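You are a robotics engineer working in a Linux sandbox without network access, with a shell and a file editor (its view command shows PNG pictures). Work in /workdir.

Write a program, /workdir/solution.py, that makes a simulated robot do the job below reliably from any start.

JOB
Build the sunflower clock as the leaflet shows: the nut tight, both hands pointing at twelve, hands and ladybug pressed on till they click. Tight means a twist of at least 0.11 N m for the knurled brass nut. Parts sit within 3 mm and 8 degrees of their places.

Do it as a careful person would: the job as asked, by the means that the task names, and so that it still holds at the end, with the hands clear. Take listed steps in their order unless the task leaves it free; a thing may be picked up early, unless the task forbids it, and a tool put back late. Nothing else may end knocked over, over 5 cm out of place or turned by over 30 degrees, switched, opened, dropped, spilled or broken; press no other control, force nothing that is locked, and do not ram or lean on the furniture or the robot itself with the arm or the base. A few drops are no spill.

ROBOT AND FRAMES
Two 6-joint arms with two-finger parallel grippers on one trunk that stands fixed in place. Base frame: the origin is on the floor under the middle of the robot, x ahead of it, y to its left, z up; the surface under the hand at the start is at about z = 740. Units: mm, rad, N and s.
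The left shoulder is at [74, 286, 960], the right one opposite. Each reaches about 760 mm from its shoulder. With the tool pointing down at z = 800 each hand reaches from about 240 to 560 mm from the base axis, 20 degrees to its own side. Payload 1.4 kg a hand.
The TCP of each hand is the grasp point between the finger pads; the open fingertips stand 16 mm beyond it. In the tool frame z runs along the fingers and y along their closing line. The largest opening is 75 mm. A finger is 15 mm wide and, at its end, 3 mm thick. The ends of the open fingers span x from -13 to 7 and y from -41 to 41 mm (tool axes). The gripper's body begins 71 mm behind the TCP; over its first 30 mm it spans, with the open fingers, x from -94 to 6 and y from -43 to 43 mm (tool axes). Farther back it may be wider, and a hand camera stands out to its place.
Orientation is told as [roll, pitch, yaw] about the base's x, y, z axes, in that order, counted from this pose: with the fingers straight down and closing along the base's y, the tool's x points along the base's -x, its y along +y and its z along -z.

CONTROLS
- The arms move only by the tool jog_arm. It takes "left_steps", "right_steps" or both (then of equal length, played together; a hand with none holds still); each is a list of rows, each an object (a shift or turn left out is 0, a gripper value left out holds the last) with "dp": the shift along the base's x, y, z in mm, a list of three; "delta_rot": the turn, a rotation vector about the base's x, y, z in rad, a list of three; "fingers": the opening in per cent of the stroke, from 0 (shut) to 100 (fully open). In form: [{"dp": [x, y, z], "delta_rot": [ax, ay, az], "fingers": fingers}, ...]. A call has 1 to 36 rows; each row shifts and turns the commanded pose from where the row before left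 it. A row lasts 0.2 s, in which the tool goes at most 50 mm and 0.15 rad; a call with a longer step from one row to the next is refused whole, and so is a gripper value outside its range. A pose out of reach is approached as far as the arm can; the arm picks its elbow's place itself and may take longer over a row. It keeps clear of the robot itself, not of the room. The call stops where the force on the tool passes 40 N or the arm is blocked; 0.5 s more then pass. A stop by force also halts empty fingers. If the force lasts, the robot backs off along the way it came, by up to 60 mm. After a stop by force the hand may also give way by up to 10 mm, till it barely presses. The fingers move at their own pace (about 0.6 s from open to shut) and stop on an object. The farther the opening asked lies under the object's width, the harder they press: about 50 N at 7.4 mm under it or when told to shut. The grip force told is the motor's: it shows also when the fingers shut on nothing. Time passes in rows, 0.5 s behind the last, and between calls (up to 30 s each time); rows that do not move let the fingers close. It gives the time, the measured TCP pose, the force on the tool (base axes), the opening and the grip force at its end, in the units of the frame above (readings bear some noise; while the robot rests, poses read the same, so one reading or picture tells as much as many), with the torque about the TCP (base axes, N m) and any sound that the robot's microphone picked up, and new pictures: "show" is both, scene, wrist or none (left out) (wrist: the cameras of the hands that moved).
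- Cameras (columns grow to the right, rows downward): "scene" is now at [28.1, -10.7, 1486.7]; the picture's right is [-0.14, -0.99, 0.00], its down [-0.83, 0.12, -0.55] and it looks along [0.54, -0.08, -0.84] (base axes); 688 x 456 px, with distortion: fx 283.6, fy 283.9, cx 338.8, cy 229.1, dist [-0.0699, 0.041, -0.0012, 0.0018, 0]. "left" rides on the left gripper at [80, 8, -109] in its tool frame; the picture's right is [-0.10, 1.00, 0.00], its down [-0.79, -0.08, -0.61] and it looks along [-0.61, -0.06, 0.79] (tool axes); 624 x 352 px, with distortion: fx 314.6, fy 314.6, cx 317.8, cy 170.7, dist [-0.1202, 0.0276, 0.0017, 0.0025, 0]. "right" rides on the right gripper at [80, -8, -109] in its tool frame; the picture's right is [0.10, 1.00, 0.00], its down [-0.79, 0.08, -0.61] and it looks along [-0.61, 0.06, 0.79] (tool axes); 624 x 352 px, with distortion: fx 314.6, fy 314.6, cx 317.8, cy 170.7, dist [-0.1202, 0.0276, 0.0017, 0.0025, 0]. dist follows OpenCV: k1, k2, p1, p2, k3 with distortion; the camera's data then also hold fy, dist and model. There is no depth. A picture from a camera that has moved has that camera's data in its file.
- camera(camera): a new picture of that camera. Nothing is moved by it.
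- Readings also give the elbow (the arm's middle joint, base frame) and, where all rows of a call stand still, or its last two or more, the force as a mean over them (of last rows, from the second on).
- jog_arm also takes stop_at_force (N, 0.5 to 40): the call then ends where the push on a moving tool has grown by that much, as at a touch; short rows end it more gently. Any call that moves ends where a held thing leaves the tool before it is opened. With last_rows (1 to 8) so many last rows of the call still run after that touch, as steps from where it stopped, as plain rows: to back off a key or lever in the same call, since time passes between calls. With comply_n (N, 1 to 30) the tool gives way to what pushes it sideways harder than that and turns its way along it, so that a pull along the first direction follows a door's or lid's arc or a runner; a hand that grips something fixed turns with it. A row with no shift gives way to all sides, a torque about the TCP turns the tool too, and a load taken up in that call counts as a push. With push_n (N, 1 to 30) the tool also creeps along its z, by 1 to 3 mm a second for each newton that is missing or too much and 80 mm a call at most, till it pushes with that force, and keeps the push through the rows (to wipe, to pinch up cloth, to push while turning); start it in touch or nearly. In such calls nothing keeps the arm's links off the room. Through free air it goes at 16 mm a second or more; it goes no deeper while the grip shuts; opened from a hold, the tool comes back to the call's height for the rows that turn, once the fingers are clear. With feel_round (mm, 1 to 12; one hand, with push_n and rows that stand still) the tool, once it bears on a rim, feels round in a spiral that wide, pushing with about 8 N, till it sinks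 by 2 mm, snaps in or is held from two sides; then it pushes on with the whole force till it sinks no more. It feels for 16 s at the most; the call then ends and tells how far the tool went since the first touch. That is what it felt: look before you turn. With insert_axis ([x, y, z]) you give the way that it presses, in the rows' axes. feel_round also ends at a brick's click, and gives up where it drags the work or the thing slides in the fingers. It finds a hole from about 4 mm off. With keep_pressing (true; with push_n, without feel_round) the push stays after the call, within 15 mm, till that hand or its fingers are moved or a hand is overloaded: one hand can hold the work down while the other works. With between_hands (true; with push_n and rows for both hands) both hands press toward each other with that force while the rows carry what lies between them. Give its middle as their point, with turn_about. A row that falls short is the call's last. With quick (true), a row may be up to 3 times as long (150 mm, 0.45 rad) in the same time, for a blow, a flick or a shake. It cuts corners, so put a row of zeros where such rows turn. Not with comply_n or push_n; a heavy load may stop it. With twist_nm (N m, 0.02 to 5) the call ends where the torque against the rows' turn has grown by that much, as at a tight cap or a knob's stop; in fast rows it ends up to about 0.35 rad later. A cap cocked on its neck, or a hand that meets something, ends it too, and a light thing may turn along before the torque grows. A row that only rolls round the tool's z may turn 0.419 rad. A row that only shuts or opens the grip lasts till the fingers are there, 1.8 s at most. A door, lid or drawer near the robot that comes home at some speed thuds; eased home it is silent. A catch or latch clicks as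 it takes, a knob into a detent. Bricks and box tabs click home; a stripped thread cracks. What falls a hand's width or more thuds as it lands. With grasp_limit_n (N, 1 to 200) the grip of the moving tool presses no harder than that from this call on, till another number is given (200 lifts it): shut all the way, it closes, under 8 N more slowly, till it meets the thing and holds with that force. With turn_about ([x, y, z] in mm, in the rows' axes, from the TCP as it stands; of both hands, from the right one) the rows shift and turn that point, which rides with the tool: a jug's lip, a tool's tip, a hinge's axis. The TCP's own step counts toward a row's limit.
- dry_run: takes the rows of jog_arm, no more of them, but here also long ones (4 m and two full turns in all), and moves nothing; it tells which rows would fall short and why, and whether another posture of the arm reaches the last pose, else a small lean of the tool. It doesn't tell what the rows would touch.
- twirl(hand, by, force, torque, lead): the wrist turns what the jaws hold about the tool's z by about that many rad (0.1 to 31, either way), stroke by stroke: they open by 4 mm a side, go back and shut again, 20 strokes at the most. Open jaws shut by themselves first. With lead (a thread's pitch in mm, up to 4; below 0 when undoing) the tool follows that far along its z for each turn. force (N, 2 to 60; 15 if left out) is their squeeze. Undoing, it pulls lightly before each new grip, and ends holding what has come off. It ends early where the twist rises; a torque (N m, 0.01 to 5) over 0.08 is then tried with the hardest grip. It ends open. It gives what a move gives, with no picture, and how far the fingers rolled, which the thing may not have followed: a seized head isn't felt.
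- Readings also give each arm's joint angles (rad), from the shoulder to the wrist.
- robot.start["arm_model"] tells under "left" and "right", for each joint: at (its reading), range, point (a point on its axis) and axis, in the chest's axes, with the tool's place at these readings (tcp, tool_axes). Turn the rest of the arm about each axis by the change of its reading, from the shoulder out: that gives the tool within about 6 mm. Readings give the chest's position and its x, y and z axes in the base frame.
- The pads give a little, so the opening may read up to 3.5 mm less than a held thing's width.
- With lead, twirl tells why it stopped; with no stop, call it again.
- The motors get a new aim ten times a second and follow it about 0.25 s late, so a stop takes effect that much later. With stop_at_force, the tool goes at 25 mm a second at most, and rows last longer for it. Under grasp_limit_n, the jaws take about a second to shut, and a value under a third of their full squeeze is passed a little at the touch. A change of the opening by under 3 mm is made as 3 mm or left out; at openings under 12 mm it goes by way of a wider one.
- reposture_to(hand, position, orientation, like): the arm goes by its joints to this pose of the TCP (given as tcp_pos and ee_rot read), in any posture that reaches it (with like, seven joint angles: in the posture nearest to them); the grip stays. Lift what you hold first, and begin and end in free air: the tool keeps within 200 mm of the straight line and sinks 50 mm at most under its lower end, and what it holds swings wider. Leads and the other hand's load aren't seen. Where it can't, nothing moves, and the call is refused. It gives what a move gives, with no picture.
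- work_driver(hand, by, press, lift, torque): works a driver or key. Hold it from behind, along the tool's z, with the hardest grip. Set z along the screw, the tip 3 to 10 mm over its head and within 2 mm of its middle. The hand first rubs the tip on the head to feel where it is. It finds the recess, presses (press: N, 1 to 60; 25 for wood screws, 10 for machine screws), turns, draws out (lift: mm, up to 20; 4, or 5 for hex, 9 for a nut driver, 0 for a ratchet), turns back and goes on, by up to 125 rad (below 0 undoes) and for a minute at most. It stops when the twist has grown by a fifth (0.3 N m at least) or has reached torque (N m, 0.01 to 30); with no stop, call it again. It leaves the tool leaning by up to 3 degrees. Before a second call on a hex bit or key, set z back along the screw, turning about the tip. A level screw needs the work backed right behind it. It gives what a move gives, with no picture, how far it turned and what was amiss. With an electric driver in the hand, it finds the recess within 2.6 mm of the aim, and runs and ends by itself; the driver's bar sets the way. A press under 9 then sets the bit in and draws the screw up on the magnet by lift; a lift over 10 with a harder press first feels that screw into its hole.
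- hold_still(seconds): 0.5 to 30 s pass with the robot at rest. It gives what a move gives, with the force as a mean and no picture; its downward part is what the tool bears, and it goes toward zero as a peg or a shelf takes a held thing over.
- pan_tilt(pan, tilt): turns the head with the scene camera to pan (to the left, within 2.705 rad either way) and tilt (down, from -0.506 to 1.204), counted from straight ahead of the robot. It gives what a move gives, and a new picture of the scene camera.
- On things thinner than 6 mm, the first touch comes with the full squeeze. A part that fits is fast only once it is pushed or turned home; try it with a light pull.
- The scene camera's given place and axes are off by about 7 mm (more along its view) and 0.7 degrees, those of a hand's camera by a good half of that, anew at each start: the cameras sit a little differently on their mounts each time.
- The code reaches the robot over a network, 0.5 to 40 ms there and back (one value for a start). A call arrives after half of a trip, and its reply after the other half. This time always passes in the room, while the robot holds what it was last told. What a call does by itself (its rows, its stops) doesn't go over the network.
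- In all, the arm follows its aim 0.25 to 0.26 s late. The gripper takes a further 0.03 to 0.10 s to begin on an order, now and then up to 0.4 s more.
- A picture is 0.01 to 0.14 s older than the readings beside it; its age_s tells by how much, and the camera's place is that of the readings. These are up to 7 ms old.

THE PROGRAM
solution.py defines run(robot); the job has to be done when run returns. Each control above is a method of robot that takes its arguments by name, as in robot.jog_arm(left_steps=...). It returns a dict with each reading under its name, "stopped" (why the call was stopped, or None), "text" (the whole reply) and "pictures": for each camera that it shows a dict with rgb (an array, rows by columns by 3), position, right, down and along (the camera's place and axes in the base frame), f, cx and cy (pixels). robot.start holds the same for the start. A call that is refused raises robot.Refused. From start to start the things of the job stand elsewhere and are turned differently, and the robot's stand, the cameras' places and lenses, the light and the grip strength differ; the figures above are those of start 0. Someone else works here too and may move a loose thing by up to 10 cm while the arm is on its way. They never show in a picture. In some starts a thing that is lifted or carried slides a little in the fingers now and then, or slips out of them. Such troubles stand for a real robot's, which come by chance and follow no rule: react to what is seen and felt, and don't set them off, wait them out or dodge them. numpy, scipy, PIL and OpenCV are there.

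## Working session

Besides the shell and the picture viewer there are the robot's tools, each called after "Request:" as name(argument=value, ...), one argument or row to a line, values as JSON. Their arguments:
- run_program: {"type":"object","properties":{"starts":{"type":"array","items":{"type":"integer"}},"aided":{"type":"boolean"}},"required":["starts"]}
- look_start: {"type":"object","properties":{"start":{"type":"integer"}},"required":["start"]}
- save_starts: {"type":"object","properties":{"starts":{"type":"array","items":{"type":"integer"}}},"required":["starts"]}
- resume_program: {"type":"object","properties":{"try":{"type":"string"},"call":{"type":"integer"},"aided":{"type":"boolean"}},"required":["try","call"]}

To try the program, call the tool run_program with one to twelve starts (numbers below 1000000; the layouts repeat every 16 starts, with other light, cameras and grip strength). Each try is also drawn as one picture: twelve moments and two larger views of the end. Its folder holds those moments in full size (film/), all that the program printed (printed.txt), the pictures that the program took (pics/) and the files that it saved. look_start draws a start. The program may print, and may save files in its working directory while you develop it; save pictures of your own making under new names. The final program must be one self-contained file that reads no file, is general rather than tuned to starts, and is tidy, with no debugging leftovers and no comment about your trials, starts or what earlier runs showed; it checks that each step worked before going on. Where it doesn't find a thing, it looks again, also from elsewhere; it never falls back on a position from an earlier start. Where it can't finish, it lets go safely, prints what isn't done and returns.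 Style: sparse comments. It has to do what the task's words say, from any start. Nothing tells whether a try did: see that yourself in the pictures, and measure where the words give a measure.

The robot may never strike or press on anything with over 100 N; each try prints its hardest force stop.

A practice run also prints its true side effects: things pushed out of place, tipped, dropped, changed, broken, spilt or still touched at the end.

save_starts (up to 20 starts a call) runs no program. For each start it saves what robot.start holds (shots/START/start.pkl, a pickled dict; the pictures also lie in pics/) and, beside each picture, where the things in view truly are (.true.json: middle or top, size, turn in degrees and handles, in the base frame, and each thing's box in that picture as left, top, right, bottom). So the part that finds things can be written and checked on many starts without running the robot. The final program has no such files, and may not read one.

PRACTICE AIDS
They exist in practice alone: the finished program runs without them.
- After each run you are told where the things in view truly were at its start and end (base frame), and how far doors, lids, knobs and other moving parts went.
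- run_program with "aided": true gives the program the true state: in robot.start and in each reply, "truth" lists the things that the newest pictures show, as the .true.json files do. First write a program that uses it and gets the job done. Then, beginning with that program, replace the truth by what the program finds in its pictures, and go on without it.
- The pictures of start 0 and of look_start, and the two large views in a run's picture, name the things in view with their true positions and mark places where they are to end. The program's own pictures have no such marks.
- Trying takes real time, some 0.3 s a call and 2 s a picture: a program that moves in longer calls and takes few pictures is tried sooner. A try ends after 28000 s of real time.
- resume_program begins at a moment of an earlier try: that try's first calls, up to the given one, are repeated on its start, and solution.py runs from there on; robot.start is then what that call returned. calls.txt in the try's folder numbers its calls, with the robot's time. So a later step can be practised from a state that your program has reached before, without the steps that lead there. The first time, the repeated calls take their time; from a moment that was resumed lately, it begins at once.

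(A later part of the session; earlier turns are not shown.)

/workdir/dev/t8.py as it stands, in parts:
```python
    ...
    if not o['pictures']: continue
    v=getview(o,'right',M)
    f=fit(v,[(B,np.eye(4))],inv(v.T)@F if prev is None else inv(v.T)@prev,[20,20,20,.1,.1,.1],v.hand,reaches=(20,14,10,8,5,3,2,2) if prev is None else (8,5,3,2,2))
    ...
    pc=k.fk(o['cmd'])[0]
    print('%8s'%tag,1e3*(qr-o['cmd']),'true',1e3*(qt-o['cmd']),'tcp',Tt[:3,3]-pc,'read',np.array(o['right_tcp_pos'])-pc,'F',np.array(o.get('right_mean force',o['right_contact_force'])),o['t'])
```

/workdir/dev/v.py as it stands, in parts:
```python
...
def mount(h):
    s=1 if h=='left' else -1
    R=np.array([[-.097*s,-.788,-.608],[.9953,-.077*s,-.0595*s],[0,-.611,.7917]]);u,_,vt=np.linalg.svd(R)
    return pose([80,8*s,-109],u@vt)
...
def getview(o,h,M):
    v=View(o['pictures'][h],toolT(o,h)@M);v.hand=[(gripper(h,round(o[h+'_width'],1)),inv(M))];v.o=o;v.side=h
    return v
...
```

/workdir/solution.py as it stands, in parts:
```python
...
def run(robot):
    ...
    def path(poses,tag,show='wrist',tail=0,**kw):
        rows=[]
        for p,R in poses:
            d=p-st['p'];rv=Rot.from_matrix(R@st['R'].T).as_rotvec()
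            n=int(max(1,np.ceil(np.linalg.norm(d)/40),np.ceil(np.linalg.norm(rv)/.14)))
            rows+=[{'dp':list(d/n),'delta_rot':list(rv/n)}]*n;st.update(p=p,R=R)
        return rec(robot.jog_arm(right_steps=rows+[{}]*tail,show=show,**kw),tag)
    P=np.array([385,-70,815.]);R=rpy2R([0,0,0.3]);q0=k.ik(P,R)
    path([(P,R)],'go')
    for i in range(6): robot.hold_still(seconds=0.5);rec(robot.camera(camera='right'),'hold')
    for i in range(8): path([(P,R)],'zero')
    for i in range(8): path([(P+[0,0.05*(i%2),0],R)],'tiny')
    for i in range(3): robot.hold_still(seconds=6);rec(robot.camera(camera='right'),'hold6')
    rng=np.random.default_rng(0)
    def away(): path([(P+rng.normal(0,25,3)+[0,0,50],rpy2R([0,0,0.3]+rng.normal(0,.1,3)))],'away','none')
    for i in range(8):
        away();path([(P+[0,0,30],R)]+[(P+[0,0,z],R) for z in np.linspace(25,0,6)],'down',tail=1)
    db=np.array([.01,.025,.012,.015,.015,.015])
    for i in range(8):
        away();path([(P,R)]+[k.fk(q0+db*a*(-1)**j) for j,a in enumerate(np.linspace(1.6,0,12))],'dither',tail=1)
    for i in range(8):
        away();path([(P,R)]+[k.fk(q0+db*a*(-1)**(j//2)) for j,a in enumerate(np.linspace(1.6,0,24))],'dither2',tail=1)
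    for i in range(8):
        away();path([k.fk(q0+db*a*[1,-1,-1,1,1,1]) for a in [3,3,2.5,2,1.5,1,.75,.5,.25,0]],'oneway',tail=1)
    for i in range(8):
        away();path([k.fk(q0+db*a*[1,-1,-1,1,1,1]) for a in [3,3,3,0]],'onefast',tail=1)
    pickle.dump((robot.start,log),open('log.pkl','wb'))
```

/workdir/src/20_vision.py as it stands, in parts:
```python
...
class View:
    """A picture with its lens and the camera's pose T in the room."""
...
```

```bash
cd /workdir && python3 - <<'E'
import pickle
s,log=pickle.load(open('runs/007_start4/log.pkl','rb'))
print({k:v for k,v in log[1][1].items() if k!='pictures'}, log[1][1]['pictures']['right'].keys())
E
python3 - <<'E'
import re
s=open('/workdir/dev/t8.py').read()
s=s.replace("    v=getview(o,'right',M)","""    if 'right_tcp_pos' not in o:
        Tr=View(o['pictures']['right']).T@inv(mount('right'));o={**last,**o};o['right_tcp_pos']=Tr[:3,3]
    last=o
    v=getview(o,'right',M)""").replace(",o['t'])",",o.get('t'))")
open('/workdir/dev/t8.py','w').write(s)
E
python3 dev/t8.py runs/007_start4
```

```text
{'stopped': None, 'text': 'taken', 'taken': '', 'cmd': array([0.58499275, 0.77894672, 1.40817418, 0.95453512, 1.5708611 ,
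       0.28498243])} dict_keys(['position', 'right', 'down', 'along', 'f', 'cx', 'cy', 'fy', 'dist', 'model', 'age_s', 'rgb'])
      go [ -2.0 -14.9  -5.2  12.5   0.1  -4.0] true [-18.7 -20.7   7.4  -1.9 -20.0  16.9] tcp [  3.0  -2.1   6.6] read [  0.7  -0.6   6.8] F [ -2.7  -2.0  -0.1] 4.7
    hold [ -2.0 -14.9  -5.2  12.5   0.1  -4.0] true [-17.2 -19.3   5.5   2.5 -19.5  17.3] tcp [  2.2  -2.0   6.6] read [  1.4  -0.2   6.8] F [ -2.7  -2.0  -0.1] 4.7
    hold [ -2.0 -14.9  -5.2  12.5   0.1  -4.0] true [-17.3 -19.2   5.4   2.3 -19.8  17.1] tcp [  2.3  -2.0   6.6] read [  1.5  -0.1   6.8] F [ -2.7  -2.0  -0.1] 4.7
    hold [ -2.0 -14.9  -5.2  12.5   0.1  -4.0] true [-17.2 -19.1   5.1   2.4 -19.8  17.3] tcp [  2.3  -1.9   6.6] read [  1.5  -0.1   6.7] F [ -2.7  -2.0  -0.1] 4.7
    hold [ -2.0 -14.9  -5.2  12.5   0.1  -4.0] true [-16.8 -18.9   4.8   2.6 -19.2  17.7] tcp [  2.3  -1.8   6.6] read [  1.5  -0.1   6.7] F [ -2.7  -2.0  -0.1] 4.7
    hold [ -2.0 -14.9  -5.2  12.5   0.1  -4.0] true [-16.8 -18.5   4.1   3.2 -19.4  17.7] tcp [  2.3  -1.8   6.6] read [  1.5   0.0   6.7] F [ -2.7  -2.0  -0.1] 4.7
    hold [ -2.0 -14.9  -5.2  12.5   0.1  -4.0] true [-16.8 -18.3   3.5   3.5 -19.5  17.5] tcp [  2.4  -1.7   6.7] read [  2.0  -0.1   6.6] F [ -2.7  -2.0  -0.1] 4.7
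    zero [ -2.0 -14.9  -7.2  12.5  -1.9  -4.0] true [-16.6 -18.2   3.2   3.8 -19.2  17.7] tcp [  2.4  -1.7   6.7] read [  0.9   0.2   6.9] F [ -1.6  -1.3   0.5] 11.9
    zero [ -2.0 -14.9  -7.2  12.5  -1.9  -4.0] true [-16.6 -17.7   2.4   4.3 -19.3  17.6] tcp [  2.4  -1.6   6.6] read [  1.0   0.2   6.9] F [ -1.7  -1.0   0.0] 12.7
    zero [ -2.0 -14.9  -7.2  12.5  -1.9  -4.0] true [-16.8 -17.9   2.6   4.0 -19.8  17.1] tcp [  2.4  -1.6   6.7] read [  1.0   0.2   6.9] F [ -1.8  -1.3  -0.0] 13.4
    zero [ -2.0 -14.9  -7.2  12.5  -1.9  -4.0] true [-16.7 -18.0   3.0   3.5 -19.6  17.3] tcp [  2.4  -1.6   6.6] read [  1.0   0.2   6.9] F [ -1.8  -1.1   0.1] 14.1
    zero [ -2.0 -12.9  -7.2  12.5  -1.9  -4.0] true [-16.7 -17.6   2.1   4.2 -19.7  16.9] tcp [  2.5  -1.6   6.7] read [  1.0   0.3   6.9] F [ -1.7  -1.3  -0.0] 14.9
    zero [ -2.0 -12.9  -7.2  12.5  -1.9  -4.0] true [-16.7 -17.7   2.3   4.1 -19.7  17.1] tcp [  2.5  -1.6   6.7] read [  1.0   0.3   6.9] F [ -1.7  -1.1   0.3] 15.6
    zero [ -2.0 -12.9  -7.2  12.5  -1.9  -4.0] true [-16.7 -17.3   1.9   4.2 -19.8  16.9] tcp [  2.5  -1.5   6.6] read [  1.0   0.3   6.9] F [ -1.8  -1.4   0.2] 16.4
    zero [ -2.0 -12.9  -7.2  12.5  -1.9  -4.0] true [-16.4 -16.9   0.9   5.0 -19.3  17.2] tcp [  2.5  -1.4   6.7] read [  1.1   0.3   6.9] F [ -1.9  -1.4   0.1] 17.1
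    tiny [ -2.0 -12.9  -7.2  12.5  -1.9  -4.0] true [-16.3 -17.4   2.1   3.8 -19.3  17.4] tcp [  2.5  -1.4   6.6] read [  1.1   0.4   6.9] F [ -1.7  -1.0   0.1] 17.9
    tiny [ -2.1 -13.1  -6.8  12.3  -1.9  -4.1] true [-16.3 -17.5   2.2   3.7 -19.2  17.4] tcp [  2.5  -1.5   6.6] read [  1.1   0.4   6.9] F [ -1.8  -1.3  -0.0] 18.6
    tiny [ -2.0 -12.9  -7.2  12.5  -1.9  -4.0] true [-16.2 -17.2   1.8   3.8 -19.3  17.4] tcp [  2.5  -1.4   6.6] read [  1.1   0.4   6.9] F [ -1.9  -1.2   0.0] 19.4
    tiny [ -2.1 -13.1  -6.8  12.3  -1.9  -4.1] true [-16.3 -17.4   2.1   3.6 -19.3  17.4] tcp [  2.5  -1.4   6.6] read [  1.1   0.4   6.9] F [ -1.7  -1.6   0.0] 20.1
    tiny [ -2.0 -12.9  -8.2  12.5  -1.9  -4.0] true [-16.3 -16.9   1.2   4.2 -19.6  17.3] tcp [  2.6  -1.3   6.6] read [  1.1   0.5   6.8] F [ -1.4  -1.5   0.4] 20.9
    tiny [ -2.1 -13.1  -7.8  12.3  -1.9  -4.1] true [-16.2 -17.1   1.5   4.1 -19.3  17.4] tcp [  2.5  -1.4   6.6] read [  1.1   0.5   6.8] F [ -1.6  -1.2   0.0] 21.6
    tiny [  0.0 -12.9  -8.2  12.5  -1.9  -4.0] true [-16.2 -16.8   1.0   4.4 -19.4  17.5] tcp [  2.6  -1.3   6.6] read [  1.2   0.5   6.8] F [ -1.2  -1.1   0.0] 22.4
    tiny [ -0.1 -13.1  -7.8  12.3  -1.9  -4.1] true [-16.2 -16.8   1.0   4.4 -19.3  17.5] tcp [  2.6  -1.3   6.6] read [  1.2   0.5   6.8] F [ -1.3  -0.9   0.2] 23.1
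   hold6 [ -0.1 -13.1  -7.8  12.3  -1.9  -4.1] true [-15.6 -15.7  -0.9   5.5 -18.9  17.8] tcp [  2.6  -1.1   6.6] read [  2.3   0.4   6.6] F [ -1.3  -0.9   0.2] 23.1
   hold6 [ -0.1 -13.1  -7.8  12.3  -1.9  -4.1] true [-15.5 -15.2  -1.5   5.5 -19.2  17.2] tcp [  2.7  -0.9   6.5] read [  2.2   0.8   6.5] F [ -1.3  -0.9   0.2] 23.1
   hold6 [ -0.1 -13.1  -7.8  12.3  -1.9  -4.1] true [-15.2 -15.1  -1.2   4.6 -19.0  17.5] tcp [  2.7  -0.8   6.4] read [  2.3   0.9   6.4] F [ -1.3  -0.9   0.2] 23.1
    down [ -2.0  -7.9 -15.2  10.5   0.1  -2.0] true [-14.9 -12.4  -6.4   3.9 -16.9  18.4] tcp [  4.1  -0.1   6.3] read [  3.5   1.4   6.3] F [  0.9   1.1   0.9] 45.9
    down [  3.0 -14.9  -1.2   0.5   5.1   1.0] true [ -7.9 -17.4   7.2  -5.1 -10.8  23.1] tcp [  1.6   0.6   5.1] read [  1.6   1.2   5.0] F [ -0.9  -0.3   1.1] 49.2
    down [  1.0  -8.9 -10.2   7.5   7.1   1.0] true [ -9.4 -13.1  -2.0   0.6 -10.1  23.4] tcp [  2.9   0.6   5.5] read [  2.8   1.3   5.5] F [  0.7   0.4   0.5] 52.5
    down [  1.0 -12.9  -5.2   5.5  -3.9  -6.0] true [-12.4 -15.7  -0.7   2.6 -21.4  15.5] tcp [  2.2   0.6   6.5] read [  0.8   1.8   5.8] F [  2.4   0.7   0.7] 55.7
    down [  0.0 -14.9  -1.2   1.5   3.1  -4.0] true [-10.0 -19.6   7.0  -4.2 -13.6  16.2] tcp [  2.1   0.1   6.1] read [  1.9   0.8   6.1] F [ -1.0   0.0   1.2] 58.7
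    down [  1.0 -12.9  -7.2   5.5  -4.9  -6.0] true [-10.2 -16.9   2.8  -1.5 -22.6  15.6] tcp [  1.6   1.5   6.1] read [  1.3   2.0   6.5] F [ -0.2  -0.3   1.3] 61.8
    down [ -6.0 -15.9  -1.2   3.5  -3.9  -6.0] true [-21.9 -20.1   7.2  -2.8 -20.9  15.7] tcp [  3.9  -3.0   6.4] read [  2.6  -0.9   6.6] F [  0.5  -0.4   0.5] 65.1
    down [ -2.0 -36.9  55.8 -46.5   0.1  13.0] true [-14.3 -40.4  64.7 -52.8 -18.6  33.3] tcp [ -1.5  -2.4   0.8] read [ -2.2  -1.3   1.0] F [ -0.7  -0.1   0.7] 68.4
  dither [ -2.0 -19.9  57.8 -53.5   0.1  17.0] true [-16.3 -23.2  68.7 -62.8 -17.0  36.4] tcp [ -2.2  -4.0  -6.8] read [ -2.9  -2.5  -6.4] F [  0.0   0.5  -0.2] 73.7
  dither [ -4.0 -21.9  69.8 -64.5   0.1  17.0] true [-17.0 -24.1  79.0 -71.4 -16.1  37.3] tcp [ -3.1  -5.0  -8.7] read [ -3.6  -3.6  -8.1] F [  1.9   0.9   0.2] 78.6
  dither [ -2.0 -21.9  69.8 -60.5  -1.9  19.0] true [-15.7 -24.6  79.3 -68.4 -20.4  39.6] tcp [ -4.5  -4.3  -8.4] read [ -5.1  -2.9  -8.2] F [ -1.1  -0.4  -0.8] 83.9
  dither [ -4.0 -24.9  68.8 -62.5   0.1  19.0] true [-18.6 -29.5  78.4 -71.0 -16.9  39.8] tcp [ -2.1  -4.8  -6.6] read [ -3.0  -3.0  -6.2] F [  1.0   0.2   0.1] 89.3
  dither [ -2.0 -21.9  69.8 -62.5   2.1  19.0] true [-16.5 -24.1  79.7 -69.9 -16.7  38.2] tcp [ -3.8  -5.0  -8.8] read [ -4.7  -3.2  -8.4] F [  0.6   0.8  -0.9] 94.6
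  dither [ -2.0 -17.9  69.8 -67.5   0.1  15.0] true [-14.4 -22.3  78.7 -75.3 -17.4  34.8] tcp [ -3.2  -3.7  -9.5] read [ -3.7  -2.5  -9.1] F [  1.1  -0.3   1.1] 99.5
  dither [ -2.0 -19.9  69.8 -64.5   0.1  15.0] true [-17.6 -23.8  80.8 -72.2 -17.2  34.6] tcp [ -3.4  -5.4  -9.2] read [ -4.5  -3.5  -8.8] F [ -0.8  -2.0  -0.2] 104.4
  dither [ -2.0 -19.9  71.8 -66.5   0.1  17.0] true [-15.0 -23.3  80.9 -73.4 -18.9  37.3] tcp [ -4.1  -4.1  -9.5] read [ -4.7  -2.8  -9.3] F [  0.4   0.4  -0.2] 109.2
 dither2 [ -4.0 -19.9  71.8 -66.5  -1.9  10.0] true [-17.1 -24.0  81.4 -74.5 -18.9  31.0] tcp [ -3.4  -4.9  -9.3] read [ -3.8  -3.7  -9.1] F [ -1.0   0.1  -0.7] 116.5
 dither2 [ -4.0 -17.9  71.8 -67.5   2.1  15.0] true [-15.4 -20.8  80.9 -75.6 -15.8  35.5] tcp [ -3.5  -4.7 -10.5] read [ -3.9  -3.8 -10.1] F [  1.0   0.2  -1.0] 123.8
 dither2 [ -2.0 -21.9  69.8 -62.5   0.1  13.0] true [-14.0 -24.9  78.2 -70.3 -17.5  33.8] tcp [ -3.7  -3.9  -8.2] read [ -4.0  -2.8  -7.9] F [  0.2  -0.1  -0.6] 131.1
 dither2 [ -4.0 -17.9  66.8 -60.5   0.1  15.0] true [-15.9 -20.9  74.7 -67.5 -17.3  35.5] tcp [ -3.4  -4.5  -9.0] read [ -3.8  -3.2  -8.5] F [  0.9  -0.6  -0.5] 138.8
 dither2 [ -4.0 -21.9  73.8 -64.5   0.1  12.0] true [-17.2 -25.6  83.4 -71.6 -16.4  32.4] tcp [ -4.1  -5.9  -9.1] read [ -4.6  -4.6  -8.5] F [ -1.0  -0.2   0.1] 146.1
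 dither2 [ -2.0 -21.9  73.8 -64.5   0.1  13.0] true [-16.1 -24.6  83.7 -72.0 -17.8  34.3] tcp [ -4.6  -5.3  -9.5] read [ -5.5  -3.6  -9.1] F [ -1.2  -1.4  -0.2] 153.4
 dither2 [ -4.0 -21.9  66.8 -59.5  -1.9   6.0] true [-17.3 -24.7  75.5 -66.8 -19.8  27.6] tcp [ -3.1  -4.9  -7.6] read [ -3.9  -3.6  -7.3] F [ -0.9  -1.1   1.0] 160.7
 dither2 [ -6.0 -21.9  68.8 -62.5  -1.9   8.0] true [-18.6 -24.8  77.9 -70.0 -18.9  27.5] tcp [ -2.8  -5.4  -8.2] read [ -3.4  -4.0  -8.2] F [ -0.3   0.2   0.0] 168.3
  oneway [ -2.0 -33.9  64.8 -59.5   2.1  15.0] true [-12.2 -37.9  72.4 -65.6 -14.4  36.3] tcp [ -1.6  -2.1  -2.1] read [ -1.8  -1.6  -2.1] F [ -0.7  -0.1   0.1] 172.0
  oneway [ -2.0 -33.9  68.8 -60.5   5.1  17.0] true [-12.1 -39.0  78.3 -67.9 -11.1  36.9] tcp [ -2.4  -3.2  -3.0] read [ -2.5  -2.5  -2.9] F [ -0.8  -0.5   0.8] 175.9
  oneway [ -2.0 -36.9  69.8 -66.5   5.1  10.0] true [-12.5 -42.4  79.1 -71.7 -10.3  30.6] tcp [ -1.2  -3.1  -2.1] read [ -1.3  -2.5  -2.2] F [ -0.5   0.3   1.2] 179.8
  oneway [ -4.0 -38.9  75.8 -67.5   2.1  13.0] true [-14.4 -42.5  83.9 -74.2 -14.6  35.0] tcp [ -2.1  -3.5  -3.0] read [ -2.3  -2.9  -3.1] F [ -0.3   0.3   0.1] 183.9
  oneway [ -2.0 -31.9  68.8 -62.5   9.1  10.0] true [-12.0 -36.7  76.3 -68.5  -9.1  29.5] tcp [ -1.7  -3.5  -3.5] read [ -1.7  -2.8  -3.3] F [ -1.0  -0.6   0.0] 188.0
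  oneway [  0.0 -38.9  73.8 -69.5   9.1  13.0] true [-10.3 -43.5  82.2 -76.4  -7.6  33.1] tcp [ -1.3  -2.6  -2.5] read [ -1.5  -1.9  -2.4] F [ -0.4   0.4   0.7] 191.9
  oneway [ -2.0 -38.9  78.8 -73.5   5.1  17.0] true [-12.2 -43.8  88.8 -80.7 -11.0  37.6] tcp [ -2.2  -3.1  -3.7] read [ -2.2  -2.6  -3.6] F [ -1.2  -0.7   2.2] 195.8
  oneway [ -2.0 -33.9  76.8 -67.5   5.1  13.0] true [-12.6 -38.1  87.5 -75.9 -12.1  34.9] tcp [ -3.5  -4.1  -5.4] read [ -3.8  -3.5  -5.1] F [ -1.3  -0.8   0.1] 199.6
 onefast [ -6.0 -43.9  88.8 -76.5   3.1  12.0] true [-16.5 -48.3  98.9 -84.6 -14.1  32.7] tcp [ -3.0  -5.3  -4.1] read [ -3.2  -4.5  -4.2] F [  0.0  -1.0   0.5] 202.3
 onefast [ -4.0 -34.9  82.8 -74.5   5.1   8.0] true [-15.1 -40.3  92.8 -82.6 -10.6  29.3] tcp [ -2.7  -5.3  -5.9] read [ -2.9  -4.4  -5.6] F [  1.0   0.7   0.4] 204.8
 onefast [ -4.0 -38.9  71.8 -66.5   0.1   8.0] true [-15.1 -43.6  81.1 -71.7 -16.0  29.2] tcp [ -1.5  -3.5  -1.9] read [ -1.5  -2.6  -2.0] F [  0.1  -0.8   0.3] 207.5
 onefast [ -6.0 -40.9  71.8 -66.5   2.1   8.0] true [-15.6 -44.3  80.3 -72.8 -13.9  29.3] tcp [ -0.7  -3.6  -1.5] read [ -0.6  -3.1  -1.4] F [  0.1   0.2   0.4] 210.2
 onefast [ -2.0 -40.9  83.8 -73.5   0.1  15.0] true [-12.6 -48.4  94.7 -82.1 -15.9  37.2] tcp [ -3.4  -3.2  -3.1] read [ -3.9  -3.1  -4.2] F [ -2.8  -1.0   0.2] 213.2
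 onefast [  3.0 -38.9  71.8 -67.5   5.1  15.0] true [ -7.5 -43.3  79.8 -73.7 -10.7  36.8] tcp [ -2.1  -1.0  -1.9] read [ -2.3  -0.3  -1.8] F [  0.5   0.7   0.8] 216.0
 onefast [  1.0 -41.9  75.8 -67.5   3.1  13.0] true [ -8.4 -46.4  83.2 -73.9 -11.8  33.8] tcp [ -2.5  -1.6  -1.4] read [ -2.8  -1.0  -1.4] F [  0.2  -0.7   0.5] 218.9
 onefast [  0.0 -43.9  94.8 -83.5   7.1  17.0] true [-11.0 -49.1 103.6 -90.8  -9.5  38.3] tcp [ -3.9  -3.9  -5.0] read [ -4.1  -3.1  -4.8] F [  0.6   0.6   0.3] 221.8
```

```bash
cd /workdir && python3 - <<'E'
s=open('solution.py').read()
a=s.index("    for i in range(6): robot.hold_still");b=s.index("    pickle.dump")
s=s[:a]+'''    p=P.copy();er=np.array([np.cos(.585),np.sin(.585),0]);et=np.array([-er[1],er[0],0])
    for nm,e in(('r',er),('t',et)):
      for step,n,rows in((0.1,14,1),(0.2,14,1),(0.4,14,1),(-0.8,14,1),(0.1,8,10),(-0.25,8,4)):
        for i in range(n):
            ps=[(p+e*step*(j+1),R) for j in range(rows)];p=ps[-1][0]
            path(ps,'%s%.2fx%d'%(nm,step,rows),tail=2)
'''+s[b:]
open('solution.py','w').write(s)
s=open('dev/t8.py').read()
s=s[:s.index("    print('%8s'")]+'''    Rr=rot([0,0,.585]);P0=np.array([385,-70,815.])
    np.set_printoptions(formatter={'float':lambda x:'%6.2f'%x})
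    print('%9s'%tag,'cmd',(pc-P0)@Rr,'true',(Tt[:3,3]-P0)@Rr,'read',(np.array(o['right_tcp_pos'])-P0)@Rr,'F',np.array(o.get('right_mean force',o['right_contact_force']))@Rr,np.round(1e3*(qr-log[0][1]['cmd'])).astype(int))
'''
open('dev/t8.py','w').write(s)
E
```

```text
(no output)
```

Request:
run_program(
  starts=[4],
  aided=true,
)

```text
start 4: the program ran to its end; ended at 208 s after 146 calls; force stops 0; side effects: none; picture: runs/008_start4/film.png
truly, at the start (base frame, mm): green clock back middle [377.0, -47.0, 758.0], turned -88.0 degrees; black clock movement middle [440.0, -216.0, 772.0], turned -123.0 degrees; orange petal middle [254.0, 196.0, 747.0], turned -89.0 degrees; yellow petal middle [380.0, 326.0, 747.0], turned 63.0 degrees; yellow petal middle [483.0, 350.0, 747.0], turned -170.0 degrees; orange petal middle [287.0, 393.0, 747.0], turned -110.0 degrees; yellow petal middle [312.0, 303.0, 747.0], turned 101.0 degrees; yellow petal middle [324.0, 495.0, 747.0], turned 34.0 degrees; orange petal middle [389.0, 104.0, 747.0], turned 30.0 degrees; yellow petal middle [558.0, 475.0, 747.0], turned 78.0 degrees; orange petal middle [509.0, 241.0, 747.0], turned -131.0 degrees; yellow petal middle [364.0, 215.0, 747.0], turned 22.0 degrees; yellow petal middle [561.0, 154.0, 747.0], turned 20.0 degrees; brown clock dial middle [521.0, -382.0, 771.0], turned -91.0 degrees; green leaf middle [266.0, -247.0, 747.0], turned 80.0 degrees; green leaf middle [357.0, -190.0, 747.0], turned -94.0 degrees
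truly, at the end (base frame, mm): green clock back middle [377.0, -47.0, 758.0], turned -88.0 degrees; black clock movement middle [440.0, -216.0, 772.0], turned -123.0 degrees; orange petal middle [254.0, 196.0, 747.0], turned -89.0 degrees; yellow petal middle [380.0, 326.0, 747.0], turned 63.0 degrees; yellow petal middle [483.0, 350.0, 747.0], turned -170.0 degrees; orange petal middle [287.0, 393.0, 747.0], turned -110.0 degrees; yellow petal middle [312.0, 303.0, 747.0], turned 101.0 degrees; yellow petal middle [324.0, 495.0, 747.0], turned 34.0 degrees; orange petal middle [389.0, 104.0, 747.0], turned 30.0 degrees; yellow petal middle [658.0, 288.0, 747.0], turned 22.0 degrees; yellow petal middle [558.0, 475.0, 747.0], turned 78.0 degrees; orange petal middle [509.0, 241.0, 747.0], turned -131.0 degrees; yellow petal middle [364.0, 215.0, 747.0], turned 22.0 degrees; yellow petal middle [561.0, 154.0, 747.0], turned 20.0 degrees; brown clock dial middle [521.0, -382.0, 771.0], turned -91.0 degrees; green leaf middle [266.0, -247.0, 747.0], turned 80.0 degrees
left go [300 400 950] [0. 0. 0.] -> [296.1 398.3 950.2] [0.004, 0.002, 0.003] [-0.7, -0.9, -0.3] None t 2.0
```

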